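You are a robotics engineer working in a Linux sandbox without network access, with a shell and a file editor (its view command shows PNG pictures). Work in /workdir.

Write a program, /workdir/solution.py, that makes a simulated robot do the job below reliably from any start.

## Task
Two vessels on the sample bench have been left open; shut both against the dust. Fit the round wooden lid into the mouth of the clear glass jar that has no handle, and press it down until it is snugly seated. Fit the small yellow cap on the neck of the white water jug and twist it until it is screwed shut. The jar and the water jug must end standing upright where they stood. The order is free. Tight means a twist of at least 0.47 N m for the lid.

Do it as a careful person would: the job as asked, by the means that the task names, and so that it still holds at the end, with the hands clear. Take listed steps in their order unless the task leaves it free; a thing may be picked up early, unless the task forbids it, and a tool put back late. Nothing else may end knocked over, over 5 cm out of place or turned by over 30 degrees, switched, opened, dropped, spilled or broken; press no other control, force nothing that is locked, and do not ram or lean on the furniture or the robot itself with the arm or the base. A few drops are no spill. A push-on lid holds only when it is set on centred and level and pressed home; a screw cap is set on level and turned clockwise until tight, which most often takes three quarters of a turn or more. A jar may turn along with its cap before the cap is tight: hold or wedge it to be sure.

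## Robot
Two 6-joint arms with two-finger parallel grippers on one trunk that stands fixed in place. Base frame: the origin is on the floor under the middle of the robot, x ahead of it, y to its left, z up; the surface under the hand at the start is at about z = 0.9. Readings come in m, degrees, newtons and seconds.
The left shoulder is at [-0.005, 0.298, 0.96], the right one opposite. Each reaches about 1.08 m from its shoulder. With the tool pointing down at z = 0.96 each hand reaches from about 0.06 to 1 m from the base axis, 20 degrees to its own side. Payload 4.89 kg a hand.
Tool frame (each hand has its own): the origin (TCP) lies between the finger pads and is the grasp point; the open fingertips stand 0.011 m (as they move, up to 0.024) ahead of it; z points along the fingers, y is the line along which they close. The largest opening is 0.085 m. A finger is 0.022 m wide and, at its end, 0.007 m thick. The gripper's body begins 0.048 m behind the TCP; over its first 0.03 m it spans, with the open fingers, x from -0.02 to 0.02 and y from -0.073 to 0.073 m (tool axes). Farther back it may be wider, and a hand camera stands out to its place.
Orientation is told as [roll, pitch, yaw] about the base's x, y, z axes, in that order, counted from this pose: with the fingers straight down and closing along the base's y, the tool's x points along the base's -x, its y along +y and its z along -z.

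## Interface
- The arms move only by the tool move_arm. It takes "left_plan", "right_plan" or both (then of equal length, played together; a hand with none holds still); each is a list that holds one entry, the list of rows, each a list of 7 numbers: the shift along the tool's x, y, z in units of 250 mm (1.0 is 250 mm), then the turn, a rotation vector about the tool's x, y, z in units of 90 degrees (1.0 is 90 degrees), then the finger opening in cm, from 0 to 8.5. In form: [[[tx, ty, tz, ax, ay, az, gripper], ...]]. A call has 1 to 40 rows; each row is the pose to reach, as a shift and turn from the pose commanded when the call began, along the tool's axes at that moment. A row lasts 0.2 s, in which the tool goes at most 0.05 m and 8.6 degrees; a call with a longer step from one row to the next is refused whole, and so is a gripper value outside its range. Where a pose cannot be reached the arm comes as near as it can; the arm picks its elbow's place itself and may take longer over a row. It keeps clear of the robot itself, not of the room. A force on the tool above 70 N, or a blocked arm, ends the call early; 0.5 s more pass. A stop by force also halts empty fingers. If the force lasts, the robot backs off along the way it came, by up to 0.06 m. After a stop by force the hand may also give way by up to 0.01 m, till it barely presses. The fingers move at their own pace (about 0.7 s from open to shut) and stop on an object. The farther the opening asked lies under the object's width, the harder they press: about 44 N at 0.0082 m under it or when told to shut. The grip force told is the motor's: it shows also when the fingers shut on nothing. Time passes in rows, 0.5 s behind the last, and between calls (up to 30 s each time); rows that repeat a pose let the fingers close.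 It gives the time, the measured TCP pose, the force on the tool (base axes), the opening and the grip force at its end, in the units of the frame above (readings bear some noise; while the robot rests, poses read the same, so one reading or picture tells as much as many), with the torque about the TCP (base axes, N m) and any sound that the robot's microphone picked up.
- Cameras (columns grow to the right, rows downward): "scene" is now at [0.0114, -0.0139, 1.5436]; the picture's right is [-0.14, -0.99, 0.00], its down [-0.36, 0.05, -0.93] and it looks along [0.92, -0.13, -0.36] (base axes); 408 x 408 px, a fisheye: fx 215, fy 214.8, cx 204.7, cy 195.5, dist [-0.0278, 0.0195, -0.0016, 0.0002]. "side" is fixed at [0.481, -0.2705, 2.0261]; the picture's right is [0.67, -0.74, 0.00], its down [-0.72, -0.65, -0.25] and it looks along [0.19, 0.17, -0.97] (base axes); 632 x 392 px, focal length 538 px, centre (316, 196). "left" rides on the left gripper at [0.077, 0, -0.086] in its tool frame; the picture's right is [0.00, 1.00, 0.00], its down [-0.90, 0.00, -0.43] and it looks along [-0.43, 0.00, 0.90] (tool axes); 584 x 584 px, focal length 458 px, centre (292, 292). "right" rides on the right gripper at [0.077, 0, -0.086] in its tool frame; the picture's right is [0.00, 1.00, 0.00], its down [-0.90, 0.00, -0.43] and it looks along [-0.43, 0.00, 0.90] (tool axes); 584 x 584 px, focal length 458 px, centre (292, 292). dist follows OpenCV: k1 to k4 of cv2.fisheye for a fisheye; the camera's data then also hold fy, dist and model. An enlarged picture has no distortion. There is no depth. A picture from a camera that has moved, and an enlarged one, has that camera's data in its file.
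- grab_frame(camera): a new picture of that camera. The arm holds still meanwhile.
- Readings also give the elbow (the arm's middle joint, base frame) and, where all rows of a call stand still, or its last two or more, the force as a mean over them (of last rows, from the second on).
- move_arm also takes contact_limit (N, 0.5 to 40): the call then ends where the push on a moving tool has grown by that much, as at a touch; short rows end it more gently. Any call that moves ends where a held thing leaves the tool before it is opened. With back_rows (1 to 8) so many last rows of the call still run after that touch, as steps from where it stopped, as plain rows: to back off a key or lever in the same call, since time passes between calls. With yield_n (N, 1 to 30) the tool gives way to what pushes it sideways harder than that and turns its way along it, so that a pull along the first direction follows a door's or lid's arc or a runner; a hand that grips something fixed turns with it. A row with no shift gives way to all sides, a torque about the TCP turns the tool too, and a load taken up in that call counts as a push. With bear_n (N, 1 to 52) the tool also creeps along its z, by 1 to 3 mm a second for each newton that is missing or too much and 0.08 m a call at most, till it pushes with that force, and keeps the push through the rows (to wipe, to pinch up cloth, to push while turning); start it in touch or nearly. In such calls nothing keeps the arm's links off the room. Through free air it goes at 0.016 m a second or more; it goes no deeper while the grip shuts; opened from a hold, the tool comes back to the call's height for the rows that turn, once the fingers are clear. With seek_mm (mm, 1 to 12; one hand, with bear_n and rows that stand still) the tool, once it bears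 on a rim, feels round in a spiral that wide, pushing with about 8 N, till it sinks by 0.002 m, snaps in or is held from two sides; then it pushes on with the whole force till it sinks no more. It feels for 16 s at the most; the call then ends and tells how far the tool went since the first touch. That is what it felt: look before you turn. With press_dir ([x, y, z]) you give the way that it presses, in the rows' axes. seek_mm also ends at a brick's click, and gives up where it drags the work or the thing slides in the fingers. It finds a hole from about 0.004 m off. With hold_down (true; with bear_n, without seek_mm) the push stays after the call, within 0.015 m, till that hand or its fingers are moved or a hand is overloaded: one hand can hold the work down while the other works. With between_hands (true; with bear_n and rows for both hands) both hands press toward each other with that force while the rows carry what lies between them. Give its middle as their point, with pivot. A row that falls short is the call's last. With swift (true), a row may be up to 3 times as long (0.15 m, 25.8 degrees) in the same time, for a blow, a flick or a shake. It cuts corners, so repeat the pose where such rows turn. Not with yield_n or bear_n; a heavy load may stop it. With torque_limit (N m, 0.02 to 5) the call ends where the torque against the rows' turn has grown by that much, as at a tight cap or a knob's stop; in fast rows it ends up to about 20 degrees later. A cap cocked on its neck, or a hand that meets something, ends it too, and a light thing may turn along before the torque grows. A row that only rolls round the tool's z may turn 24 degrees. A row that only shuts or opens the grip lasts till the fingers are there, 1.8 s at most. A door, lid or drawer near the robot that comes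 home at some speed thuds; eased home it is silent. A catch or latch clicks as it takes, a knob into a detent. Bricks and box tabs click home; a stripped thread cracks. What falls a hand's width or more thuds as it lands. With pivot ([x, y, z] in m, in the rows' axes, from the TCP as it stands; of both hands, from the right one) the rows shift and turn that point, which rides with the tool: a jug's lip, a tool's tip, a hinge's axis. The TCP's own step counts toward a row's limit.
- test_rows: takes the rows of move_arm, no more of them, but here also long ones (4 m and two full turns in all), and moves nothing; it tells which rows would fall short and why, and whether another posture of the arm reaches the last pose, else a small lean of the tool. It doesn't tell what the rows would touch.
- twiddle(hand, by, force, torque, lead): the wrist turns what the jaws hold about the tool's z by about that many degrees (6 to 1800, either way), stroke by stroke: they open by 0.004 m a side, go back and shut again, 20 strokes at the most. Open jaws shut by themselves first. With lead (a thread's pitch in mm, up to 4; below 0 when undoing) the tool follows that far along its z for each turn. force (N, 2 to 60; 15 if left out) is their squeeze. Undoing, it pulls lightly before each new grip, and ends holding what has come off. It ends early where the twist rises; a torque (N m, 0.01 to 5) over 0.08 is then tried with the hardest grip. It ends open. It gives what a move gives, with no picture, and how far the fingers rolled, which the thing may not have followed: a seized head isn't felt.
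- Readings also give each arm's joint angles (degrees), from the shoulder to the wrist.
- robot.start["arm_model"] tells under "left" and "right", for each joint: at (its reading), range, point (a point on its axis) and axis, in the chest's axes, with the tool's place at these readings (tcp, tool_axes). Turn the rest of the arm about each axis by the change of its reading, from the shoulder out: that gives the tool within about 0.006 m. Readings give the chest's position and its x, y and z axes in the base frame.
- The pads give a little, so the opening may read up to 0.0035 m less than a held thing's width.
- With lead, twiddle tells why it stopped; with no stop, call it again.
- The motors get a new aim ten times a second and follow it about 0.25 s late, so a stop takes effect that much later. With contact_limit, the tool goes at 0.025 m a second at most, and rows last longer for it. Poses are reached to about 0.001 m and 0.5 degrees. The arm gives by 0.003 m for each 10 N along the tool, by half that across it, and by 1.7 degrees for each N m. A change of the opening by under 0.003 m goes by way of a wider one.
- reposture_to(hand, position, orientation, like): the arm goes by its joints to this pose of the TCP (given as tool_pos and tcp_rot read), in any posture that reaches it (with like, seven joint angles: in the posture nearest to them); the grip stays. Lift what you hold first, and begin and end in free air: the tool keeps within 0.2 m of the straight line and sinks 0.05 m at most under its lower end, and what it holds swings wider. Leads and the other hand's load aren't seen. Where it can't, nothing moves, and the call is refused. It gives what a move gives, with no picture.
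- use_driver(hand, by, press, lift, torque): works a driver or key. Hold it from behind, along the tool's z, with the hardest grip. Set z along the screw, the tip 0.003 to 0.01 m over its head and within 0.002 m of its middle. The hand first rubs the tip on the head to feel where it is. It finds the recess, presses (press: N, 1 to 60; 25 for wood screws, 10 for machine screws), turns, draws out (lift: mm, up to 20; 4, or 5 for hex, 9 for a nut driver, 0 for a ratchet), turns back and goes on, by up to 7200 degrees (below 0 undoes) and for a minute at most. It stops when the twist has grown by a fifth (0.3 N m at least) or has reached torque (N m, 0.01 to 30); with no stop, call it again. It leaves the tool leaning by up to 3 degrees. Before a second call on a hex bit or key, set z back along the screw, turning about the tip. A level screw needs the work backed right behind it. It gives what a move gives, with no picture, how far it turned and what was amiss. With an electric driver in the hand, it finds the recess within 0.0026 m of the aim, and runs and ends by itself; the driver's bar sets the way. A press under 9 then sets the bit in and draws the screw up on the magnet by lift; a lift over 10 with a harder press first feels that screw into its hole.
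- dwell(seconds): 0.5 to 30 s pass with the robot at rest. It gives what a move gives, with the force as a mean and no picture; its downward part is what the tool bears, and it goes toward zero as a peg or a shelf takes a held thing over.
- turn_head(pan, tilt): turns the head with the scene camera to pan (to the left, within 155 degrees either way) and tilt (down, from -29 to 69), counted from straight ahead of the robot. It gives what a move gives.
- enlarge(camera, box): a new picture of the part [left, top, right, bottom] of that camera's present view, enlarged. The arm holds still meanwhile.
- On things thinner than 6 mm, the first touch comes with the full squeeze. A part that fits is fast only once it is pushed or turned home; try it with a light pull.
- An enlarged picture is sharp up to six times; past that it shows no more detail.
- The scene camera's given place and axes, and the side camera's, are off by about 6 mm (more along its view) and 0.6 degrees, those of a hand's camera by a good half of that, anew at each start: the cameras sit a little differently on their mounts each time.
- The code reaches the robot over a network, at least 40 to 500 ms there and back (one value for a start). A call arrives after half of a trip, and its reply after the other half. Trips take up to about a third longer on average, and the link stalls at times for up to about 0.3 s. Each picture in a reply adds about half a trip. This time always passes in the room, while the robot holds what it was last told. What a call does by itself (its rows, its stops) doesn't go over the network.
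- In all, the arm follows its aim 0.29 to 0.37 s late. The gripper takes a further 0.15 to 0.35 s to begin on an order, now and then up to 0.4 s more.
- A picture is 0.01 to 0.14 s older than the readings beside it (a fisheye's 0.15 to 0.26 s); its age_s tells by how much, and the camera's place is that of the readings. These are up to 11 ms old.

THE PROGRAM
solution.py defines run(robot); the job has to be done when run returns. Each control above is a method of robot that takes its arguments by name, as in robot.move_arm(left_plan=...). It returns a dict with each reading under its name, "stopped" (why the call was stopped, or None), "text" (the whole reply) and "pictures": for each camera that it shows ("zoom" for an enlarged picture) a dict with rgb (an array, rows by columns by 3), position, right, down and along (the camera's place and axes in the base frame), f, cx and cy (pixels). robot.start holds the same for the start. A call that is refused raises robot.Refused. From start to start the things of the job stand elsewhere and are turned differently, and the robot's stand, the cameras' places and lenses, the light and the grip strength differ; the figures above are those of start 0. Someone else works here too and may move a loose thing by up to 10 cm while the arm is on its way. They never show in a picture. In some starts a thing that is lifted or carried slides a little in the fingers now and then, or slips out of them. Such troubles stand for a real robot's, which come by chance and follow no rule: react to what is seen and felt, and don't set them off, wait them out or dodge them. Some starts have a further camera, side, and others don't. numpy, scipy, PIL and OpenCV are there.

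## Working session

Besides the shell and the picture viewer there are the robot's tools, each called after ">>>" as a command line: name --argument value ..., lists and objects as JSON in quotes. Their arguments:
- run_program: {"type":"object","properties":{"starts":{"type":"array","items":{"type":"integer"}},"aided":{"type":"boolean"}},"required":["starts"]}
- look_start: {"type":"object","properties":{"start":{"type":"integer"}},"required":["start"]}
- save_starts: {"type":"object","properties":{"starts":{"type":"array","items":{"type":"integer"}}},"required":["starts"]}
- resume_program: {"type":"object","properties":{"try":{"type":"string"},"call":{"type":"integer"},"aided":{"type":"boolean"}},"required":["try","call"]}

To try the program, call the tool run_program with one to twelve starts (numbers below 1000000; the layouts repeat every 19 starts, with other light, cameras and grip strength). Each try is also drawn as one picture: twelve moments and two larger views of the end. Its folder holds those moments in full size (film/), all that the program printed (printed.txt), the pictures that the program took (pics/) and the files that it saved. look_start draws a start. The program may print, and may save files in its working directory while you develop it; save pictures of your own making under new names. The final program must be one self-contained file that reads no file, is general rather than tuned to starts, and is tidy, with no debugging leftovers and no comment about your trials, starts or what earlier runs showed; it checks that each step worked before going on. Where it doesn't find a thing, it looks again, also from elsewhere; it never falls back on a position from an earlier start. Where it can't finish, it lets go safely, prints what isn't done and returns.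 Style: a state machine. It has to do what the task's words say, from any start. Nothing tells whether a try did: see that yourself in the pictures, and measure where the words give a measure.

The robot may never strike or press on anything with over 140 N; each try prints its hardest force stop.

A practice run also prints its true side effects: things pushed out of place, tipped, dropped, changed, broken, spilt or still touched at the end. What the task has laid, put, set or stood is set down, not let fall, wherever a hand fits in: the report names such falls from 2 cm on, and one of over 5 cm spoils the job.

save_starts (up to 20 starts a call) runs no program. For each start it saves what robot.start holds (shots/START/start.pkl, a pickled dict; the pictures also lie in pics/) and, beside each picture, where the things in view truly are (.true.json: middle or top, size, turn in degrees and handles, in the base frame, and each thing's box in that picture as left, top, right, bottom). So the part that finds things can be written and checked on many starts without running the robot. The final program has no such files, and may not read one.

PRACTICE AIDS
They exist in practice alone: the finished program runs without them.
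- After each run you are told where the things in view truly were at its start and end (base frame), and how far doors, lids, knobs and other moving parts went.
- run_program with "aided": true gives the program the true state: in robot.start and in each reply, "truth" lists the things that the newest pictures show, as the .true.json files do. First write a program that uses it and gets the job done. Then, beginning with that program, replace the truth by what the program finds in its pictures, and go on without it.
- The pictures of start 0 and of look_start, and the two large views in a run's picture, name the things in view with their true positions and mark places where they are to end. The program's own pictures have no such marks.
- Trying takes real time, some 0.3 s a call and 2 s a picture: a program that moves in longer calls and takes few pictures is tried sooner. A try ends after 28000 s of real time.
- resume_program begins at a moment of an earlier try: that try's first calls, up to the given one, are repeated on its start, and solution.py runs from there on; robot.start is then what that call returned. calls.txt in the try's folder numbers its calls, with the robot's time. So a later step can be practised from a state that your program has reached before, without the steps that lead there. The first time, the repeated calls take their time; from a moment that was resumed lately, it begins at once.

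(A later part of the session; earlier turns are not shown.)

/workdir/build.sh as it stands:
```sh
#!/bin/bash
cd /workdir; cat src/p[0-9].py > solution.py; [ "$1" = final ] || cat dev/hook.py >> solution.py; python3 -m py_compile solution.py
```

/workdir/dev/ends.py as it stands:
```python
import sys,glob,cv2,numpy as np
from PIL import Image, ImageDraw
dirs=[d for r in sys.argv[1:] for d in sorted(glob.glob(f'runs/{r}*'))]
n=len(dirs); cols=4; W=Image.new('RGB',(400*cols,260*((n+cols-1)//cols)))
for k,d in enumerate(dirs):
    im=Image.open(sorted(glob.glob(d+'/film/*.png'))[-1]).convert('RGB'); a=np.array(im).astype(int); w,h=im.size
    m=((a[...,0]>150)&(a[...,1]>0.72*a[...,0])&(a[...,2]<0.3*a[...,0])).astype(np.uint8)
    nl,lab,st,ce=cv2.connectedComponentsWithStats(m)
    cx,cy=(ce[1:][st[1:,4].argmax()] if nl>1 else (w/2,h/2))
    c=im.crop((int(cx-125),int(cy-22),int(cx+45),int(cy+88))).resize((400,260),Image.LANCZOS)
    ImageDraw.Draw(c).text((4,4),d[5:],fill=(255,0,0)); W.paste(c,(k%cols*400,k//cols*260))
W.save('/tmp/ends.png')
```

View /tmp/ends.png

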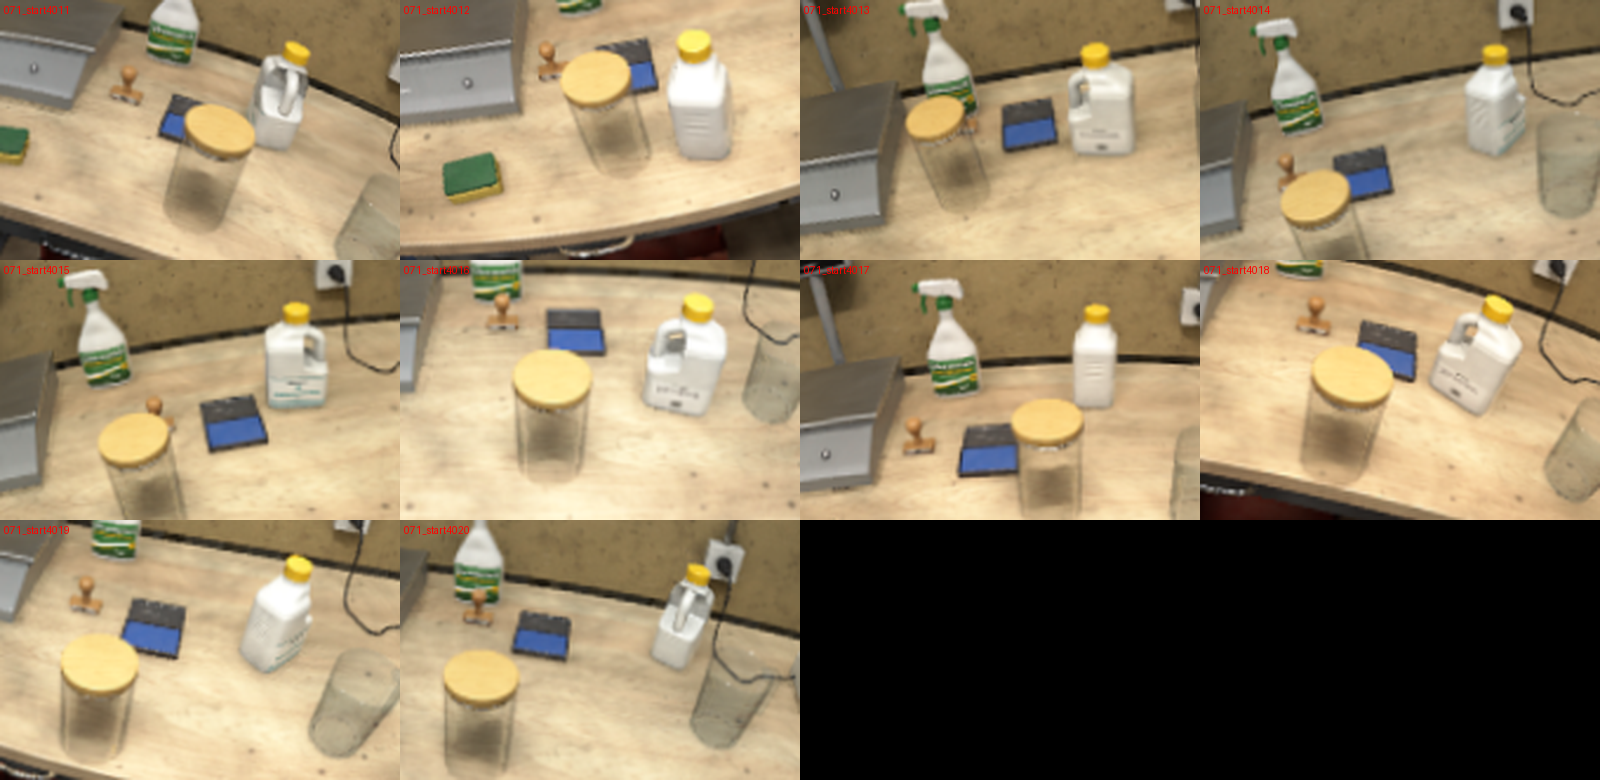

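>>> run_program --starts '[4021,4022,4023,4024,4025,4026,4027,4028,4029,4030,4031,4032]'

```text
start 4021: the program ran to its end; ended at 261 s after 129 calls; force stops 0; side effects: none; picture: runs/072_start4021/film.png
truly, at the start (base frame, m): sample jar middle [0.482, -0.007, 0.982], turned 51.0 degrees; deionised water jug middle [0.667, -0.23, 0.999], turned -39.0 degrees; lid middle [0.48, 0.16, 0.913], turned 90.0 degrees; sponge middle [0.44, 0.3, 0.916]; lid middle [0.44, -0.2, 0.911], turned 90.0 degrees; sample scale tare button middle [0.616, 0.31, 0.964], slid to -0.0 (shut 0.0, open 0.002)
truly, at the end (base frame, m): sample jar middle [0.482, -0.007, 0.982], turned 51.0 degrees; deionised water jug middle [0.667, -0.23, 0.999], turned -44.0 degrees; sponge middle [0.44, 0.3, 0.916]; measuring jug middle [0.567, -0.42, 0.972], turned -70.0 degrees; lid middle [0.667, -0.23, 1.091], turned -178.0 degrees; sample scale tare button middle [0.616, 0.31, 0.964], slid to -0.0 (shut 0.0, open 0.002); lid middle [0.482, -0.007, 1.068], turned 92.0 degrees
truly, parts that move: sample scale tare button slides from 0 (shut) to 2 (open) mm: -0 at the start, -0 to -0 on the way, -0 at the end; left sample bench drawer slides from 0 (shut) to 415 (open) mm: 0 at the start, 0 to 0 on the way, 0 at the end; right sample bench drawer slides from 0 (shut) to 415 (open) mm: 0 at the start, 0 to 0 on the way, 0 at the end; spray bottle trigger turns from 0 (shut) to 20 (open) degrees: -0 at the start, -0 to -0 on the way, -0 at the end
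The jar is shut: its lid is pressed home.
The jug is shut: its cap is twisted to 0.69 N m.

start 4022: the program ran to its end; ended at 322 s after 139 calls; force stops 0; side effects: none; picture: runs/072_start4022/film.png
truly, at the start (base frame, m): sample jar middle [0.543, 0.073, 0.982], turned 147.0 degrees; deionised water jug middle [0.47, -0.256, 0.999], turned 149.0 degrees; lid middle [0.53, 0.21, 0.913], turned 90.0 degrees; lid middle [0.49, -0.15, 0.911], turned 90.0 degrees; sponge middle [0.49, 0.35, 0.916]
truly, at the end (base frame, m): sample jar middle [0.543, 0.073, 0.982], turned 147.0 degrees; deionised water jug middle [0.469, -0.256, 0.999], turned 144.0 degrees; lid middle [0.469, -0.256, 1.091], turned -63.0 degrees; measuring jug middle [0.53, -0.452, 0.972], turned -70.0 degrees; sponge middle [0.49, 0.35, 0.916]; lid middle [0.543, 0.073, 1.067], turned 88.0 degrees; sample scale tare button middle [0.666, 0.36, 0.964], slid to -0.0 (shut 0.0, open 0.002)
truly, parts that move: sample scale tare button slides from 0 (shut) to 2 (open) mm: -0 at the start, -0 to -0 on the way, -0 at the end; spray bottle trigger turns from 0 (shut) to 20 (open) degrees: -0 at the start, -0 to -0 on the way, -0 at the end; left sample bench drawer slides from 0 (shut) to 415 (open) mm: 0 at the start, 0 to 0 on the way, 0 at the end; right sample bench drawer slides from 0 (shut) to 415 (open) mm: 0 at the start, 0 to 0 on the way, 0 at the end
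Setback: the lid slipped from the hands.
The jar is shut: its lid is pressed home.
The jug is shut: its cap is twisted to 0.61 N m.

start 4023: the program ran to its end; ended at 302 s after 132 calls; force stops 0; side effects: none; picture: runs/072_start4023/film.png
truly, at the start (base frame, m): sample jar middle [0.438, -0.007, 0.982], turned 67.0 degrees; deionised water jug middle [0.898, -0.27, 0.999], turned 42.0 degrees; lid middle [0.53, 0.16, 0.913], turned 90.0 degrees; lid middle [0.49, -0.2, 0.911], turned 90.0 degrees; sponge middle [0.49, 0.3, 0.916]
truly, at the end (base frame, m): sample jar middle [0.438, -0.007, 0.982], turned 67.0 degrees; deionised water jug middle [0.899, -0.27, 0.999], turned 41.0 degrees; measuring jug middle [0.53, -0.491, 0.972], turned -70.0 degrees; sponge middle [0.49, 0.3, 0.916]; lid middle [0.438, -0.007, 1.068], turned 90.0 degrees
truly, parts that move: sample scale tare button slides from 0 (shut) to 2 (open) mm: -0 at the start, -0 to -0 on the way, -0 at the end; spray bottle trigger turns from 0 (shut) to 20 (open) degrees: -0 at the start, -0 to -0 on the way, -0 at the end; left sample bench drawer slides from 0 (shut) to 415 (open) mm: 0 at the start, 0 to 0 on the way, 0 at the end; right sample bench drawer slides from 0 (shut) to 415 (open) mm: 0 at the start, 0 to 0 on the way, 0 at the end
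The jar is shut: its lid is pressed home.
The jug is shut: its cap is twisted to 0.69 N m.

start 4024: the program ran to its end; ended at 350 s after 147 calls; force stops 0; side effects: none; picture: runs/072_start4024/film.png
truly, at the start (base frame, m): sample jar middle [0.479, -0.012, 0.982], turned -13.0 degrees; deionised water jug middle [0.82, -0.3, 0.999], turned -91.0 degrees; lid middle [0.53, 0.16, 0.913], turned 90.0 degrees; sponge middle [0.49, 0.3, 0.916]; sample scale tare button middle [0.666, 0.31, 0.964], slid to -0.0 (shut 0.0, open 0.002); lid middle [0.49, -0.2, 0.911], turned 90.0 degrees; rubber stamp middle [0.73, 0.05, 0.939], turned -90.0 degrees; measuring jug middle [0.53, -0.451, 0.972], turned -70.0 degrees; ink pad middle [0.71, -0.09, 0.908], turned -90.0 degrees; left sample bench drawer middle [0.578, 0.129, 0.778], slid to 0.0 (shut 0.0, open 0.415)
truly, at the end (base frame, m): sample jar middle [0.479, -0.012, 0.982], turned -13.0 degrees; deionised water jug middle [0.82, -0.3, 0.999], turned -96.0 degrees; measuring jug middle [0.53, -0.451, 0.972], turned -70.0 degrees; sponge middle [0.49, 0.3, 0.916]; lid middle [0.479, -0.012, 1.068], turned 89.0 degrees; sample scale tare button middle [0.666, 0.31, 0.964], slid to -0.0 (shut 0.0, open 0.002)
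truly, parts that move: sample scale tare button slides from 0 (shut) to 2 (open) mm: -0 at the start, -0 to -0 on the way, -0 at the end; left sample bench drawer slides from 0 (shut) to 415 (open) mm: 0 at the start, 0 to 0 on the way, 0 at the end; spray bottle trigger turns from 0 (shut) to 20 (open) degrees: -0 at the start, -0 to -0 on the way, -0 at the end; right sample bench drawer slides from 0 (shut) to 415 (open) mm: 0 at the start, 0 to 0 on the way, 0 at the end
The jar is shut: its lid is pressed home.
The jug is shut: its cap is twisted to 0.56 N m.

start 4025: the program ran to its end; ended at 420 s after 176 calls; force stops 0; side effects: none; picture: runs/072_start4025/film.png
truly, at the start (base frame, m): sample jar middle [0.548, 0.027, 0.982], turned -52.0 degrees; deionised water jug middle [0.828, -0.25, 0.999], turned -127.0 degrees; measuring jug middle [0.53, -0.418, 0.972], turned -70.0 degrees; lid middle [0.49, -0.15, 0.911], turned 90.0 degrees; lid middle [0.53, 0.21, 0.913], turned 90.0 degrees; sponge middle [0.49, 0.35, 0.916]
truly, at the end (base frame, m): sample jar middle [0.548, 0.027, 0.982], turned -52.0 degrees; deionised water jug middle [0.828, -0.251, 0.999], turned -133.0 degrees; measuring jug middle [0.53, -0.418, 0.972], turned -70.0 degrees; sponge middle [0.49, 0.35, 0.916]; lid middle [0.548, 0.027, 1.068], turned 148.0 degrees
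truly, parts that move: sample scale tare button slides from 0 (shut) to 2 (open) mm: -0 at the start, -0 to -0 on the way, -0 at the end; spray bottle trigger turns from 0 (shut) to 20 (open) degrees: -0 at the start, -0 to -0 on the way, -0 at the end; left sample bench drawer slides from 0 (shut) to 415 (open) mm: 0 at the start, 0 to 0 on the way, 0 at the end; right sample bench drawer slides from 0 (shut) to 415 (open) mm: 0 at the start, 0 to 0 on the way, 0 at the end
Setback: the lid slipped from the hands.
The jar is shut: its lid is pressed home.
The jug is shut: its cap is twisted to 0.72 N m.

start 4026: the program ran to its end; ended at 353 s after 160 calls; force stops 0; side effects: none; picture: runs/072_start4026/film.png
truly, at the start (base frame, m): sample jar middle [0.494, 0.049, 0.982], turned -61.0 degrees; deionised water jug middle [0.778, -0.177, 0.999], turned -100.0 degrees; lid middle [0.44, -0.15, 0.911], turned 90.0 degrees; measuring jug middle [0.48, -0.336, 0.972], turned -70.0 degrees; lid middle [0.48, 0.21, 0.913], turned 90.0 degrees
truly, at the end (base frame, m): sample jar middle [0.494, 0.049, 0.982], turned -61.0 degrees; deionised water jug middle [0.776, -0.171, 0.999], turned -104.0 degrees; measuring jug middle [0.48, -0.336, 0.972], turned -70.0 degrees; sponge middle [0.44, 0.35, 0.916]; lid middle [0.495, 0.049, 1.068], turned 93.0 degrees
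truly, parts that move: sample scale tare button slides from 0 (shut) to 2 (open) mm: -0 at the start, -0 to -0 on the way, -0 at the end; left sample bench drawer slides from 0 (shut) to 415 (open) mm: 0 at the start, 0 to 0 on the way, 0 at the end; right sample bench drawer slides from 0 (shut) to 415 (open) mm: 0 at the start, 0 to 0 on the way, 0 at the end; spray bottle trigger turns from 0 (shut) to 20 (open) degrees: -0 at the start, -0 to -0 on the way, -0 at the end
The jar is shut: its lid is pressed home.
The jug is shut: its cap is twisted to 0.58 N m.

start 4027: the program ran to its end; ended at 518 s after 211 calls; force stops 0; side effects: none; picture: runs/072_start4027/film.png
truly, at the start (base frame, m): sample jar middle [0.425, 0.024, 0.982], turned -165.0 degrees; deionised water jug middle [0.77, -0.303, 0.999], turned -115.0 degrees; measuring jug middle [0.48, -0.326, 0.972], turned -70.0 degrees; lid middle [0.44, -0.15, 0.911], turned 90.0 degrees; lid middle [0.48, 0.21, 0.913], turned 90.0 degrees; sponge middle [0.44, 0.35, 0.916]; ink pad middle [0.66, 0.034, 0.908], turned -90.0 degrees
truly, at the end (base frame, m): sample jar middle [0.425, 0.024, 0.982], turned -165.0 degrees; deionised water jug middle [0.771, -0.303, 0.999], turned -119.0 degrees; measuring jug middle [0.48, -0.326, 0.972], turned -70.0 degrees; sponge middle [0.44, 0.35, 0.916]; sample scale tare button middle [0.616, 0.36, 0.964], slid to -0.0 (shut 0.0, open 0.002); lid middle [0.425, 0.024, 1.067], turned 143.0 degrees; lid middle [0.771, -0.303, 1.091], turned -126.0 degrees
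truly, parts that move: sample scale tare button slides from 0 (shut) to 2 (open) mm: -0 at the start, -0 to -0 on the way, -0 at the end; spray bottle trigger turns from 0 (shut) to 20 (open) degrees: -0 at the start, -0 to -0 on the way, -0 at the end; bottom left reference sample cabinet drawer slides from 0 (shut) to 125 (open) mm: 0 at the start, 0 to 0 on the way, 0 at the end; left sample bench drawer slides from 0 (shut) to 415 (open) mm: 0 at the start, 0 to 0 on the way, 0 at the end; right sample bench drawer slides from 0 (shut) to 415 (open) mm: 0 at the start, 0 to 0 on the way, 0 at the end; analyser hood turns from 0 (shut) to 95 (open) degrees: -0 at the start, -0 to -0 on the way, -0 at the end
Setback: the lid slipped from the hands.
Setback: the lid lay upside down.
The jar is shut: its lid is pressed home.
The jug is shut: its cap is twisted to 0.67 N m.

start 4028: the program ran to its end; ended at 284 s after 137 calls; force stops 0; side effects: none; picture: runs/072_start4028/film.png
truly, at the start (base frame, m): sample jar middle [0.599, 0.01, 0.982], turned 109.0 degrees; deionised water jug middle [0.853, -0.358, 0.999], turned -86.0 degrees; measuring jug middle [0.624, -0.42, 0.972], turned -70.0 degrees; lid middle [0.58, 0.16, 0.913], turned 90.0 degrees; lid middle [0.54, -0.2, 0.911], turned 90.0 degrees; sponge middle [0.54, 0.3, 0.916]
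truly, at the end (base frame, m): sample jar middle [0.57, -0.054, 0.982], turned 109.0 degrees; deionised water jug middle [0.854, -0.359, 0.999], turned -89.0 degrees; sponge middle [0.54, 0.3, 0.916]; measuring jug middle [0.624, -0.42, 0.972], turned -70.0 degrees; lid middle [0.57, -0.055, 1.068], turned 89.0 degrees
truly, parts that move: sample scale tare button slides from 0 (shut) to 2 (open) mm: -0 at the start, -0 to -0 on the way, -0 at the end; bottom left reference sample cabinet drawer slides from 0 (shut) to 125 (open) mm: 0 at the start, 0 to 0 on the way, 0 at the end; analyser hood turns from 0 (shut) to 95 (open) degrees: -0 at the start, -0 to -0 on the way, -0 at the end; left sample bench drawer slides from 0 (shut) to 415 (open) mm: 0 at the start, 0 to 0 on the way, 0 at the end; right sample bench drawer slides from 0 (shut) to 415 (open) mm: 0 at the start, 0 to 0 on the way, 0 at the end
The jar is shut: its lid is pressed home.
The jug is shut: its cap is twisted to 0.65 N m.

start 4029: the program ran to its end; ended at 288 s after 131 calls; force stops 0; side effects: none; picture: runs/072_start4029/film.png
truly, at the start (base frame, m): sample jar middle [0.444, 0.032, 0.982], turned 60.0 degrees; deionised water jug middle [0.825, -0.086, 0.999], turned 74.0 degrees; lid middle [0.53, 0.26, 0.913], turned 90.0 degrees; sponge middle [0.49, 0.4, 0.916]; measuring jug middle [0.494, -0.32, 0.972], turned -70.0 degrees; lid middle [0.49, -0.1, 0.911], turned 90.0 degrees; rubber stamp middle [0.694, 0.18, 0.939], turned -90.0 degrees
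truly, at the end (base frame, m): sample jar middle [0.444, 0.032, 0.982], turned 59.0 degrees; deionised water jug middle [0.825, -0.086, 0.999], turned 69.0 degrees; measuring jug middle [0.494, -0.32, 0.972], turned -70.0 degrees; sponge middle [0.49, 0.4, 0.916]; lid middle [0.444, 0.032, 1.068], turned 90.0 degrees
truly, parts that move: sample scale tare button slides from 0 (shut) to 2 (open) mm: -0 at the start, -0 to -0 on the way, -0 at the end; analyser hood turns from 0 (shut) to 95 (open) degrees: -0 at the start, -0 to -0 on the way, -0 at the end; spray bottle trigger turns from 0 (shut) to 20 (open) degrees: -0 at the start, -0 to -0 on the way, -0 at the end; left sample bench drawer slides from 0 (shut) to 415 (open) mm: 0 at the start, 0 to 0 on the way, 0 at the end; right sample bench drawer slides from 0 (shut) to 415 (open) mm: 0 at the start, 0 to 0 on the way, 0 at the end
The jar is shut: its lid is pressed home.
The jug is shut: its cap is twisted to 0.67 N m.

start 4030: the program ran to its end; ended at 293 s after 130 calls; force stops 0; side effects: none; picture: runs/072_start4030/film.png
truly, at the start (base frame, m): sample jar middle [0.533, 0.007, 0.982], turned 80.0 degrees; deionised water jug middle [0.821, -0.095, 0.999], turned -164.0 degrees; measuring jug middle [0.58, -0.308, 0.972], turned -70.0 degrees; lid middle [0.54, -0.15, 0.911], turned 90.0 degrees; lid middle [0.58, 0.21, 0.913], turned 90.0 degrees
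truly, at the end (base frame, m): sample jar middle [0.533, 0.007, 0.982], turned 80.0 degrees; deionised water jug middle [0.82, -0.095, 0.999], turned -169.0 degrees; measuring jug middle [0.58, -0.308, 0.972], turned -70.0 degrees; sponge middle [0.54, 0.35, 0.916]; lid middle [0.533, 0.007, 1.068], turned 90.0 degrees; sample scale tare button middle [0.716, 0.36, 0.964], slid to -0.0 (shut 0.0, open 0.002)
truly, parts that move: sample scale tare button slides from 0 (shut) to 2 (open) mm: -0 at the start, -0 to -0 on the way, -0 at the end; spray bottle trigger turns from 0 (shut) to 20 (open) degrees: -0 at the start, -0 to -0 on the way, -0 at the end; left sample bench drawer slides from 0 (shut) to 415 (open) mm: 0 at the start, 0 to 0 on the way, 0 at the end; right sample bench drawer slides from 0 (shut) to 415 (open) mm: 0 at the start, 0 to 0 on the way, 0 at the end
The jar is shut: its lid is pressed home.
The jug is shut: its cap is twisted to 0.71 N m.

start 4031: the program ran to its end; ended at 271 s after 134 calls; force stops 0; side effects: none; picture: runs/072_start4031/film.png
truly, at the start (base frame, m): sample jar middle [0.51, 0.047, 0.982], turned 90.0 degrees; deionised water jug middle [0.521, -0.095, 0.999], turned -17.0 degrees; lid middle [0.53, 0.16, 0.913], turned 90.0 degrees; sponge middle [0.49, 0.3, 0.916]; sample scale tare button middle [0.666, 0.31, 0.964], slid to -0.0 (shut 0.0, open 0.002); rubber stamp middle [0.73, 0.157, 0.939], turned -90.0 degrees; lid middle [0.49, -0.2, 0.911], turned 90.0 degrees; measuring jug middle [0.53, -0.343, 0.972], turned -70.0 degrees
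truly, at the end (base frame, m): sample jar middle [0.51, 0.047, 0.982], turned 90.0 degrees; deionised water jug middle [0.522, -0.095, 0.999], turned -20.0 degrees; measuring jug middle [0.53, -0.343, 0.972], turned -70.0 degrees; lid middle [0.522, -0.095, 1.091], turned -147.0 degrees; sponge middle [0.49, 0.3, 0.916]; lid middle [0.51, 0.047, 1.068], turned 87.0 degrees
truly, parts that move: sample scale tare button slides from 0 (shut) to 2 (open) mm: -0 at the start, -0 to -0 on the way, -0 at the end; left sample bench drawer slides from 0 (shut) to 415 (open) mm: 0 at the start, 0 to 0 on the way, 0 at the end; right sample bench drawer slides from 0 (shut) to 415 (open) mm: 0 at the start, 0 to 0 on the way, 0 at the end
The jar is shut: its lid is pressed home.
The jug is shut: its cap is twisted to 0.69 N m.

start 4032: the program ran to its end; ended at 299 s after 131 calls; force stops 0; side effects: none; picture: runs/072_start4032/film.png
truly, at the start (base frame, m): sample jar middle [0.634, 0.173, 0.982], turned 170.0 degrees; deionised water jug middle [0.704, -0.102, 0.999], turned 76.0 degrees; lid middle [0.44, -0.1, 0.911], turned 90.0 degrees; measuring jug middle [0.615, -0.32, 0.972], turned -70.0 degrees; lid middle [0.48, 0.26, 0.913], turned 90.0 degrees; sponge middle [0.44, 0.4, 0.916]; sample scale tare button middle [0.616, 0.41, 0.964], slid to -0.0 (shut 0.0, open 0.002)
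truly, at the end (base frame, m): sample jar middle [0.634, 0.173, 0.982], turned 170.0 degrees; deionised water jug middle [0.706, -0.103, 0.999], turned 71.0 degrees; sponge middle [0.44, 0.4, 0.916]; lid middle [0.634, 0.173, 1.068], turned 90.0 degrees; measuring jug middle [0.615, -0.32, 0.972], turned -70.0 degrees; sample scale tare button middle [0.616, 0.41, 0.964], slid to -0.0 (shut 0.0, open 0.002)
truly, parts that move: sample scale tare button slides from 0 (shut) to 2 (open) mm: -0 at the start, -0 to -0 on the way, -0 at the end; analyser hood turns from 0 (shut) to 95 (open) degrees: -0 at the start, -0 to -0 on the way, -0 at the end; left sample bench drawer slides from 0 (shut) to 415 (open) mm: 0 at the start, 0 to 0 on the way, 0 at the end; right sample bench drawer slides from 0 (shut) to 415 (open) mm: 0 at the start, 0 to 0 on the way, 0 at the end; spray bottle trigger turns from 0 (shut) to 20 (open) degrees: -0 at the start, -0 to -0 on the way, -0 at the end
The jar is shut: its lid is pressed home.
The jug is shut: its cap is twisted to 0.66 N m.
```

```bash
cd /workdir && python3 dev/ends.py 072; for d in runs/072_*; do echo -n "${d:14}: "; awk '{printf "%s", ($4=="grab_frame")?"g":"m"}' $d/calls.txt; echo; done; grep -l "slipped from the hands" runs/*/log.txt | tr '\n' ' '
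```

```text
4021: mggmggmggmmgmgmggmggmmmmmmmmggmggmmmmmmmmmmmmmmmgmmmmmmmmmmgmmgmmmgmgmgmmmmmgmmmmmmmmmmmmmmmmmmmmmmmmmmmmmmmmmmmmmgmmmmmmmmmmmmmm
4022: mggmggmggmmgmgmmggmggmmmmmmmmmggmmmmmggmggmggmmgmgmgmgmmgmmmmmmmmmmgmmgmmmgmgmgmmmmmgmmmmmmmmmmmmmmmmmmmmmmmmmmmmmmmmmmmmmmgmmmmmmmmmmmmmmm
4023: mggmggmggmmgmgmmggmggmmmmmmmmggmggmmmmmmmmmmmmmmmgmmmmmmmmmmgmmgmmmgmgmgmmmmmgmmmmmmmmmmmmmmmmmmmmmmmmmmmmmmmmmmmmmgmmmmmmmmmmmmmmmm
4024: mggmggmggmmgmgmmggmggmmmmmmmmggmggmmmmmmmmmmmmmmmgmmmmmmmmmmgmmgmmmgmgmgmmmmmgmmmmmmmmmmmmmmmmmmmmmmmmmmmmmmmmmmmmmgmmmmmmmmmmmmmmmmgmmmmmmmmmmmmmm
4025: mggmggmggmmgmgmmggmggmmmmmmmmmmggmggmggmmgmgmmggmggmmmmmmmmmmggmggmmmmmmmmmmmmmmgmmmmmmmmmmgmmgmmmgmgmgmmmmmmgmmmmmmmmmmmmmmmmmmmmmmmmmmmmmmmmmmmmmgmmmmmmmmmmmmmmgmmmmmmmmmmmmm
4026: mggmggmggmmgmgmmggmggmmmmmmmmmggmggmmmmmmmmmmmmmmmgmmmmmmmmmmgmmgmmmgmgmgmmmmmmgmmmmmmmmmmmmmmmmmmmmmmmmmmmmmmmmmmmmmmgmmmmmmmmmmmmmmgmmmmmmmmmmmmgmmmmmmmmmmmmm
4027: mggmggmggmmgmgmmggmggmmmmmmmmmmmmggmggmggmmgmgmmggmmmmmmmmmmmmmmmmmmmmmmmmmmmmmmmmggmggmggmmgmgmmmmggmggmmmmmmmmggmggmmmmmmmmmmmmmmgmmmmmmmmmmgmmgmmmgmgmgmmmmmgmmmmmmmmmmmmmmmmmmmmmmmmmmmmmmmmmmmmmgmmmmmmmmmmmmm
4028: mggmggmggmmgmgmmggmggmmmmmmmmggmggmmggmggmmmmmmmmmmmmmmmgmmmmmmmmmmgmmgmmmgmgmgmmmmmmgmmmmmmmmmmmmmmmmmmmmmmmmmmmmmmmmmmmmmgmmmmmmmmmmmmm
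4029: mggmggmggmmgmgmmggmggmmmmmmmmggmggmmmmmmmmmmmmmmmgmmmmmmmmmmgmmgmmmgmgmgmmmmmgmmmmmmmmmmmmmmmmmmmmmmmmmmmmmmmmmmmmmmmgmmmmmmmmmmmmm
4030: mggmggmggmmgmgmmggmggmmmmmmmmmggmggmmmmmmmmmmmmmgmmmmmmmmmmgmmgmmmgmgmgmmmmmmgmmmmmmmmmmmmmmmmmmmmmmmmmmmmmmmmmmmmmmgmmmmmmmmmmmmm
4031: mggmggmggmmgmgmgmgmmggmggmmmmmmmmmggmggmmmmmmmmmmmmmmmgmmmmmmmmmmgmmgmmmgmgmgmmmmmgmmmmmmmmmmmmmmmmmmmmmmmmmmmmmmmmmmmmmgmmmmmmmmmmmmm
4032: mggmggmggmmgmgmmggmggmmmmmmmmmggmggmmmmmmmmmmmmmmmgmmmmmmmmmmgmmgmmmgmgmgmmmmmgmmmmmmmmmmmmmmmmmmmmmmmmmmmmmmmmmmmmmgmmmmmmmmmmmmmm
runs/037_start61/log.txt runs/038_start63/log.txt runs/038_start69/log.txt runs/038_start79/log.txt runs/053_start108/log.txt runs/070_start4009/log.txt 
```

View /tmp/ends.png

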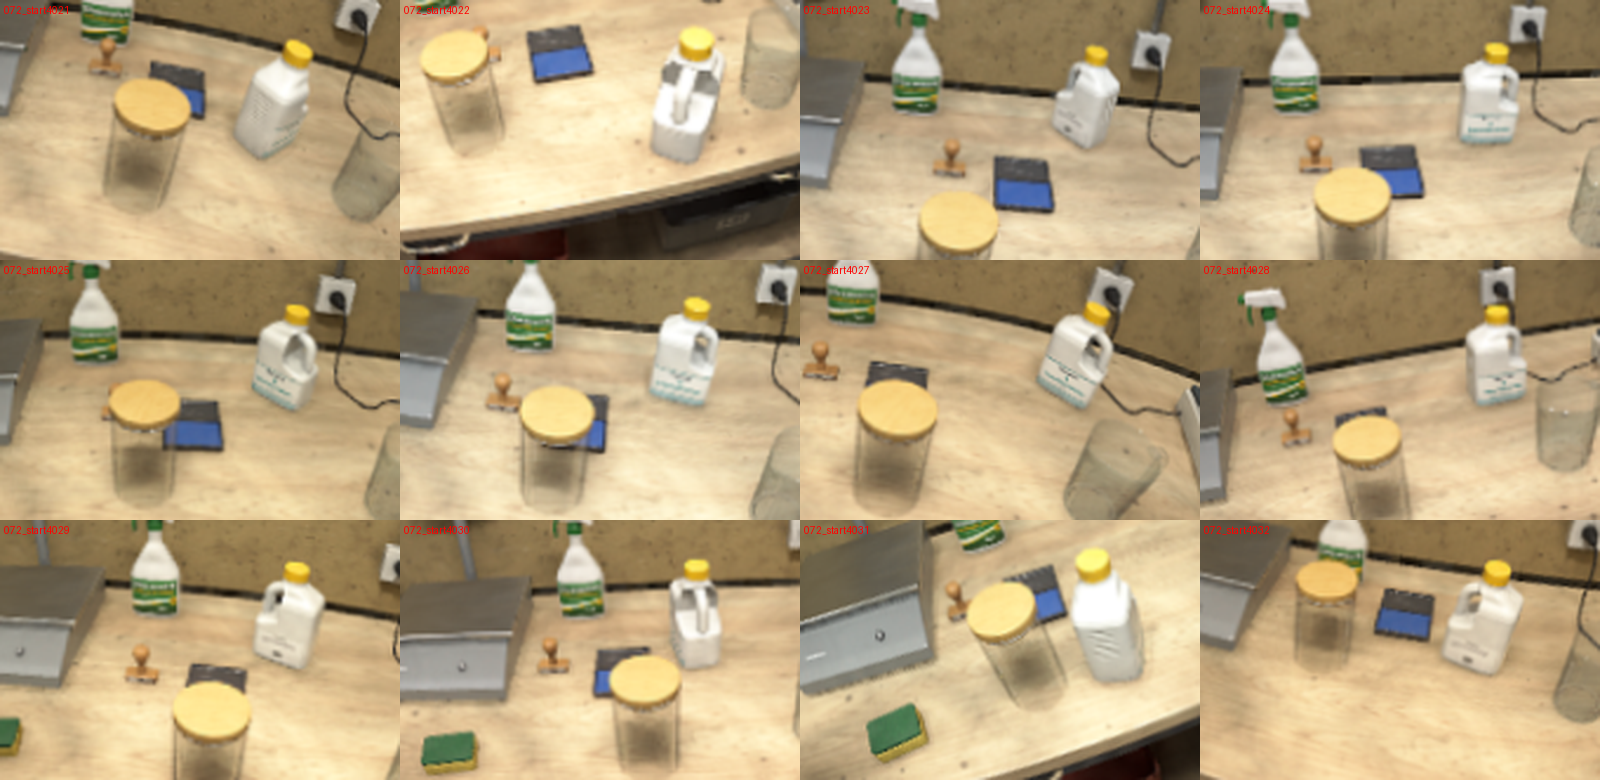

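View /workdir/runs/072_start4028/film.png

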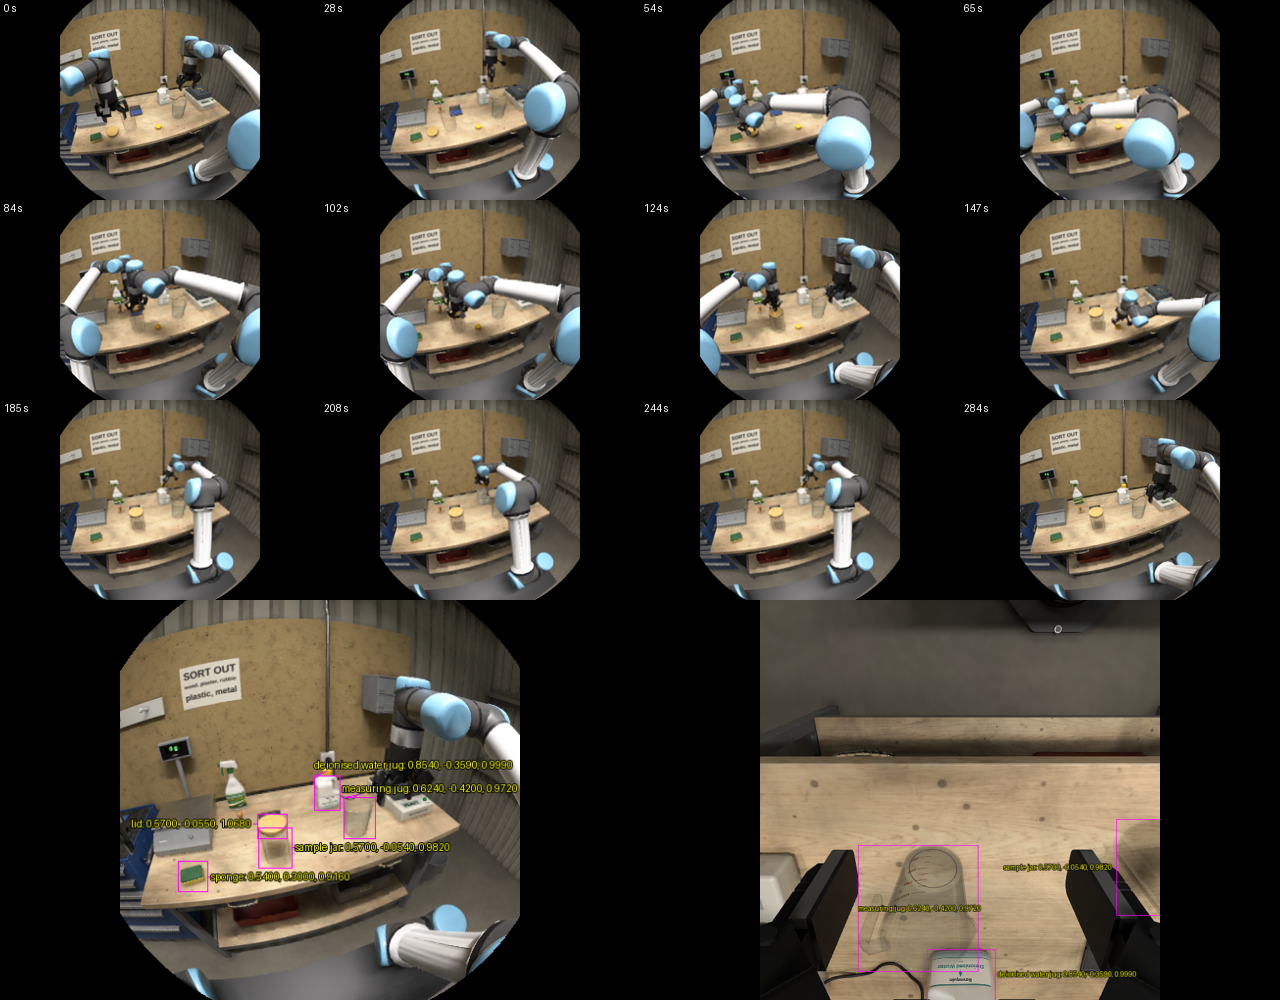

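```bash
cd /workdir && cp solution.py bak/final_072.py && ./build.sh
```

```text
(no output)
```

>>> run_program --starts '[4028,4022,4025,4027]' --aided true

```text
start 4028: the program ran to its end; ended at 415 s after 188 calls; force stops 0; side effects: none; picture: runs/073_start4028/film.png
truly, at the start (base frame, m): sample jar middle [0.599, 0.01, 0.982], turned 109.0 degrees; deionised water jug middle [0.853, -0.358, 0.999], turned -86.0 degrees; measuring jug middle [0.624, -0.42, 0.972], turned -70.0 degrees; lid middle [0.58, 0.16, 0.913], turned 90.0 degrees; lid middle [0.54, -0.2, 0.911], turned 90.0 degrees; sponge middle [0.54, 0.3, 0.916]
truly, at the end (base frame, m): sample jar middle [0.599, 0.01, 0.982], turned 109.0 degrees; deionised water jug middle [0.852, -0.359, 0.999], turned -88.0 degrees; sponge middle [0.54, 0.3, 0.916]; measuring jug middle [0.624, -0.42, 0.972], turned -70.0 degrees
truly, parts that move: sample scale tare button slides from 0 (shut) to 2 (open) mm: -0 at the start, -0 to -0 on the way, -0 at the end; bottom left reference sample cabinet drawer slides from 0 (shut) to 125 (open) mm: 0 at the start, 0 to 0 on the way, 0 at the end; analyser hood turns from 0 (shut) to 95 (open) degrees: -0 at the start, -0 to -0 on the way, -0 at the end; left sample bench drawer slides from 0 (shut) to 415 (open) mm: 0 at the start, 0 to 0 on the way, 0 at the end; right sample bench drawer slides from 0 (shut) to 415 (open) mm: 0 at the start, 0 to 0 on the way, 0 at the end
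survey#0 grasp_lid#18 seat_lid#34 <#45 snap> (top -0.4) grasp_cap#61 <#71 thud> Setback: a hand was stopped on its way (stopped in row 9 (right hand): the held thing left the tool; the commanded pose is now the measured one).

TROUBLE a hand was stopped on its way (stopped in row 9 (right hand): the held thing left the tool; the commanded pose is now the measured one) survey#71 grasp_cap#88 
AGAIN the cap could not be taken the right way up park_cap#95 turn_cap_over#99 grasp_cap#119 set_cap#130 run_cap_down#133 tighten_cap#172 (top -2.0) The jar is shut: its lid is pressed home.
The jug is shut: its cap is twisted to 0.63 N m.
twists [-0.05, 0.55, 0.63] cpu 36

start 4022: the program ran to its end; ended at 311 s after 141 calls; force stops 0; side effects: none; picture: runs/073_start4022/film.png
truly, at the start (base frame, m): sample jar middle [0.543, 0.073, 0.982], turned 147.0 degrees; deionised water jug middle [0.47, -0.256, 0.999], turned 149.0 degrees; lid middle [0.53, 0.21, 0.913], turned 90.0 degrees; lid middle [0.49, -0.15, 0.911], turned 90.0 degrees; sponge middle [0.49, 0.35, 0.916]
truly, at the end (base frame, m): sample jar middle [0.543, 0.073, 0.982], turned 147.0 degrees; deionised water jug middle [0.469, -0.256, 0.999], turned 144.0 degrees; lid middle [0.469, -0.256, 1.091], turned -66.0 degrees; measuring jug middle [0.53, -0.452, 0.972], turned -70.0 degrees; sponge middle [0.49, 0.35, 0.916]; lid middle [0.543, 0.073, 1.068], turned 89.0 degrees; sample scale tare button middle [0.666, 0.36, 0.964], slid to -0.0 (shut 0.0, open 0.002)
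truly, parts that move: sample scale tare button slides from 0 (shut) to 2 (open) mm: -0 at the start, -0 to -0 on the way, -0 at the end; spray bottle trigger turns from 0 (shut) to 20 (open) degrees: -0 at the start, -0 to -0 on the way, -0 at the end; left sample bench drawer slides from 0 (shut) to 415 (open) mm: 0 at the start, 0 to 0 on the way, 0 at the end; right sample bench drawer slides from 0 (shut) to 415 (open) mm: 0 at the start, 0 to 0 on the way, 0 at the end
survey#0 grasp_lid#18 seat_lid#34 <#45 snap> (top -0.4) grasp_cap#60 set_cap#71 run_cap_down#74 tighten_cap#112 (top -2.0) 
AGAIN its twist came to only 0.46 N m tighten_cap#127 (top -1.8) The jar is shut: its lid is pressed home.
The jug is shut: its cap is twisted to 0.63 N m.
twists [-0.07, -0.25, 0.63] cpu 21

start 4025: the program ran to its end; ended at 310 s after 131 calls; force stops 0; side effects: none; picture: runs/073_start4025/film.png
truly, at the start (base frame, m): sample jar middle [0.548, 0.027, 0.982], turned -52.0 degrees; deionised water jug middle [0.828, -0.25, 0.999], turned -127.0 degrees; measuring jug middle [0.53, -0.418, 0.972], turned -70.0 degrees; lid middle [0.49, -0.15, 0.911], turned 90.0 degrees; lid middle [0.53, 0.21, 0.913], turned 90.0 degrees; sponge middle [0.49, 0.35, 0.916]
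truly, at the end (base frame, m): sample jar middle [0.548, 0.027, 0.982], turned -53.0 degrees; deionised water jug middle [0.826, -0.25, 0.999], turned -133.0 degrees; measuring jug middle [0.53, -0.418, 0.972], turned -70.0 degrees; sponge middle [0.49, 0.35, 0.916]; lid middle [0.548, 0.027, 1.068], turned 89.0 degrees
truly, parts that move: sample scale tare button slides from 0 (shut) to 2 (open) mm: -0 at the start, -0 to -0 on the way, -0 at the end; spray bottle trigger turns from 0 (shut) to 20 (open) degrees: -0 at the start, -0 to -0 on the way, -0 at the end; left sample bench drawer slides from 0 (shut) to 415 (open) mm: 0 at the start, 0 to 0 on the way, 0 at the end; right sample bench drawer slides from 0 (shut) to 415 (open) mm: 0 at the start, 0 to 0 on the way, 0 at the end
survey#0 grasp_lid#18 seat_lid#33 <#43 snap> (top -0.5) grasp_cap#59 set_cap#70 (seek) run_cap_down#74 tighten_cap#113 (top -1.7) The jar is shut: its lid is pressed home.
The jug is shut: its cap is twisted to 0.55 N m.
twists [0.53, 0.55, 0.47] cpu 21

start 4027: the program ran to its end; ended at 308 s after 132 calls; force stops 0; side effects: none; picture: runs/073_start4027/film.png
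truly, at the start (base frame, m): sample jar middle [0.425, 0.024, 0.982], turned -165.0 degrees; deionised water jug middle [0.77, -0.303, 0.999], turned -115.0 degrees; measuring jug middle [0.48, -0.326, 0.972], turned -70.0 degrees; lid middle [0.44, -0.15, 0.911], turned 90.0 degrees; lid middle [0.48, 0.21, 0.913], turned 90.0 degrees; sponge middle [0.44, 0.35, 0.916]; ink pad middle [0.66, 0.034, 0.908], turned -90.0 degrees
truly, at the end (base frame, m): sample jar middle [0.425, 0.024, 0.982], turned -165.0 degrees; deionised water jug middle [0.77, -0.304, 0.999], turned -119.0 degrees; measuring jug middle [0.48, -0.326, 0.972], turned -70.0 degrees; sponge middle [0.44, 0.35, 0.916]; sample scale tare button middle [0.616, 0.36, 0.964], slid to -0.0 (shut 0.0, open 0.002); lid middle [0.425, 0.024, 1.068], turned 91.0 degrees; lid middle [0.77, -0.304, 1.091], turned -132.0 degrees
truly, parts that move: sample scale tare button slides from 0 (shut) to 2 (open) mm: -0 at the start, -0 to -0 on the way, -0 at the end; spray bottle trigger turns from 0 (shut) to 20 (open) degrees: -0 at the start, -0 to -0 on the way, -0 at the end; bottom left reference sample cabinet drawer slides from 0 (shut) to 125 (open) mm: 0 at the start, 0 to 0 on the way, 0 at the end; left sample bench drawer slides from 0 (shut) to 415 (open) mm: 0 at the start, 0 to 0 on the way, 0 at the end; right sample bench drawer slides from 0 (shut) to 415 (open) mm: 0 at the start, 0 to 0 on the way, 0 at the end; analyser hood turns from 0 (shut) to 95 (open) degrees: -0 at the start, -0 to -0 on the way, -0 at the end
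survey#0 grasp_lid#18 seat_lid#35 <#45 snap> (top -0.5) grasp_cap#61 set_cap#72 (seek) run_cap_down#76 tighten_cap#114 (top -2.0) The jar is shut: its lid is pressed home.
The jug is shut: its cap is twisted to 0.65 N m.
twists [0.5, 0.6, 0.65] cpu 22
```

```bash
cd /workdir && cat > solution.py <<'E'
def run(robot):
    s=robot.start
    print(s.get("stopped"))
    for h in ("left","right"):
        print(h,s.get(h+"_tool_pos"),s.get(h+"_contact_force"),s.get(h+"_width"),s.get(h+"_grip_force"))
E
for s in 4022 4025 4027 4028; do echo $s $(sed -n 22,36p runs/072_start$s/calls.txt | awk '{printf "%s:%s%s ", $1,$2,substr($4,1,1)}'); done
```

```text
4022 22:59.5m 23:61.8m 24:64.5m 25:66.3m 26:68.2m 27:69.8m 28:71.5m 29:77.1m 30:81.5m 31:81.7g 32:82.0g 33:85.2m 34:87.3m 35:88.5m 36:94.2m
4025 22:63.4m 23:65.8m 24:68.3m 25:70.3m 26:72.1m 27:78.8m 28:81.3m 29:82.7m 30:88.5m 31:89.9m 32:90.2g 33:90.8g 34:94.5m 35:94.9g 36:95.5g
4027 22:61.7m 23:64.1m 24:66.8m 25:68.8m 26:70.8m 27:72.5m 28:78.3m 29:82.2m 30:84.3m 31:85.7m 32:91.5m 33:92.6m 34:92.9g 35:93.4g 36:97.2m
4028 22:56.8m 23:58.9m 24:61.4m 25:63.1m 26:64.8m 27:66.3m 28:71.8m 29:76.5m 30:76.6g 31:76.8g 32:78.8m 33:78.9g 34:79.1g 35:81.2m 36:84.3m
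```

>>> resume_program --try "072_start4028" --call 32

```text
start 4028: the program ran to its end; ended at 79 s after 0 calls; force stops 0; side effects: jar/cap is still touched; picture: runs/074_start4028/film.png
truly, at the start (base frame, m): sample jar middle [0.599, 0.01, 0.982], turned 109.0 degrees; deionised water jug middle [0.853, -0.358, 0.999], turned -86.0 degrees; measuring jug middle [0.624, -0.42, 0.972], turned -70.0 degrees; lid middle [0.58, 0.16, 0.913], turned 90.0 degrees; lid middle [0.54, -0.2, 0.911], turned 90.0 degrees; sponge middle [0.54, 0.3, 0.916]
truly, at the end (base frame, m): sample jar middle [0.57, -0.054, 0.982], turned 109.0 degrees; deionised water jug middle [0.853, -0.358, 0.999], turned -86.0 degrees; lid middle [0.599, 0.011, 1.089], turned 90.0 degrees; ink pad middle [0.804, -0.06, 0.908], turned -90.0 degrees; rubber stamp middle [0.824, 0.08, 0.939], turned -90.0 degrees; lid middle [0.54, -0.2, 0.911], turned 90.0 degrees; left sample bench drawer middle [0.628, 0.129, 0.778], slid to 0.0 (shut 0.0, open 0.415); spray bottle middle [0.98, 0.1, 1.035], turned -90.0 degrees; sponge middle [0.54, 0.3, 0.916]; sample scale middle [0.86, 0.37, 1.11], turned -90.0 degrees; measuring jug middle [0.624, -0.42, 0.972], turned -70.0 degrees
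truly, parts that move: bottom left reference sample cabinet drawer slides from 0 (shut) to 125 (open) mm: 0 at the start, 0 to 0 on the way, 0 at the end; analyser hood turns from 0 (shut) to 95 (open) degrees: -0 at the start, -0 to -0 on the way, -0 at the end; left sample bench drawer slides from 0 (shut) to 415 (open) mm: 0 at the start, 0 to 0 on the way, 0 at the end
None
left [0.655, 0.0211, 1.112] [21.8, 3.6, 0.2] 0.0514 2.8
right [0.5429, 0.0016, 1.1105] [-22.1, -4.2, -1.1] 0.0511 2.5
```

>>> resume_program --try "072_start4022" --call 33

```text
start 4022: the program ran to its end; ended at 85 s after 0 calls; force stops 0; side effects: none; picture: runs/075_start4022/film.png
truly, at the start (base frame, m): sample jar middle [0.543, 0.073, 0.982], turned 147.0 degrees; deionised water jug middle [0.47, -0.256, 0.999], turned 149.0 degrees; lid middle [0.53, 0.21, 0.913], turned 90.0 degrees; lid middle [0.49, -0.15, 0.911], turned 90.0 degrees; sponge middle [0.49, 0.35, 0.916]
truly, at the end (base frame, m): sample jar middle [0.543, 0.073, 0.982], turned 147.0 degrees; deionised water jug middle [0.47, -0.256, 0.999], turned 149.0 degrees; lid middle [0.543, 0.073, 1.068], turned 88.0 degrees; rubber stamp middle [0.73, 0.048, 0.939], turned -90.0 degrees; ink pad middle [0.71, -0.092, 0.908], turned -90.0 degrees; lid middle [0.49, -0.15, 0.911], turned 90.0 degrees; sample scale tare button middle [0.666, 0.36, 0.964], slid to -0.0 (shut 0.0, open 0.002); spray bottle trigger middle [0.93, 0.187, 1.125], turned to -0.0 degrees (shut 0.0, open 20.0); sponge middle [0.49, 0.35, 0.916]; left sample bench drawer middle [0.578, 0.179, 0.778], slid to 0.0 (shut 0.0, open 0.415); spray bottle middle [0.93, 0.15, 1.035], turned -90.0 degrees; sample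 scale middle [0.81, 0.42, 1.11], turned -90.0 degrees
truly, parts that move: sample scale tare button slides from 0 (shut) to 2 (open) mm: -0 at the start, -0 to -0 on the way, -0 at the end; spray bottle trigger turns from 0 (shut) to 20 (open) degrees: -0 at the start, -0 to -0 on the way, -0 at the end; left sample bench drawer slides from 0 (shut) to 415 (open) mm: 0 at the start, 0 to 0 on the way, 0 at the end
stopped in row 6 (left hand): the held thing left the tool; the commanded pose is now the measured one
left [0.6, 0.0843, 1.113] [0.2, -0.1, 0.3] 0.0502 0.0
right [0.487, 0.0634, 1.1098] [0.2, 0.0, -0.5] 0.0505 0.1
```

>>> resume_program --try "072_start4025" --call 26

```text
start 4025: the program ran to its end; ended at 72 s after 0 calls; force stops 0; side effects: jar/cap is still touched; picture: runs/076_start4025/film.png
truly, at the start (base frame, m): sample jar middle [0.548, 0.027, 0.982], turned -52.0 degrees; deionised water jug middle [0.828, -0.25, 0.999], turned -127.0 degrees; measuring jug middle [0.53, -0.418, 0.972], turned -70.0 degrees; lid middle [0.49, -0.15, 0.911], turned 90.0 degrees; lid middle [0.53, 0.21, 0.913], turned 90.0 degrees; sponge middle [0.49, 0.35, 0.916]
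truly, at the end (base frame, m): sample jar middle [0.548, 0.027, 0.982], turned -52.0 degrees; deionised water jug middle [0.828, -0.25, 0.999], turned -127.0 degrees; lid middle [0.532, 0.211, 0.914], turned 90.0 degrees; sponge middle [0.49, 0.35, 0.916]; left sample bench drawer middle [0.578, 0.179, 0.778], slid to 0.0 (shut 0.0, open 0.415); rubber stamp middle [0.73, 0.083, 0.939], turned -90.0 degrees; ink pad middle [0.71, -0.057, 0.908], turned -90.0 degrees; sample scale middle [0.81, 0.42, 1.11], turned -90.0 degrees; lid middle [0.49, -0.15, 0.911], turned 90.0 degrees; spray bottle middle [0.93, 0.15, 1.035], turned -90.0 degrees; spray bottle trigger middle [0.93, 0.187, 1.125], turned to -0.0 degrees (shut 0.0, open 20.0)
truly, parts that move: spray bottle trigger turns from 0 (shut) to 20 (open) degrees: -0 at the start, -0 to -0 on the way, -0 at the end; left sample bench drawer slides from 0 (shut) to 415 (open) mm: 0 at the start, 0 to 0 on the way, 0 at the end
None
left [0.588, 0.2198, 0.9384] [16.7, 4.0, 0.7] 0.0509 0.9
right [0.4757, 0.2006, 0.9353] [-16.6, -3.0, 3.6] 0.0509 2.4
```

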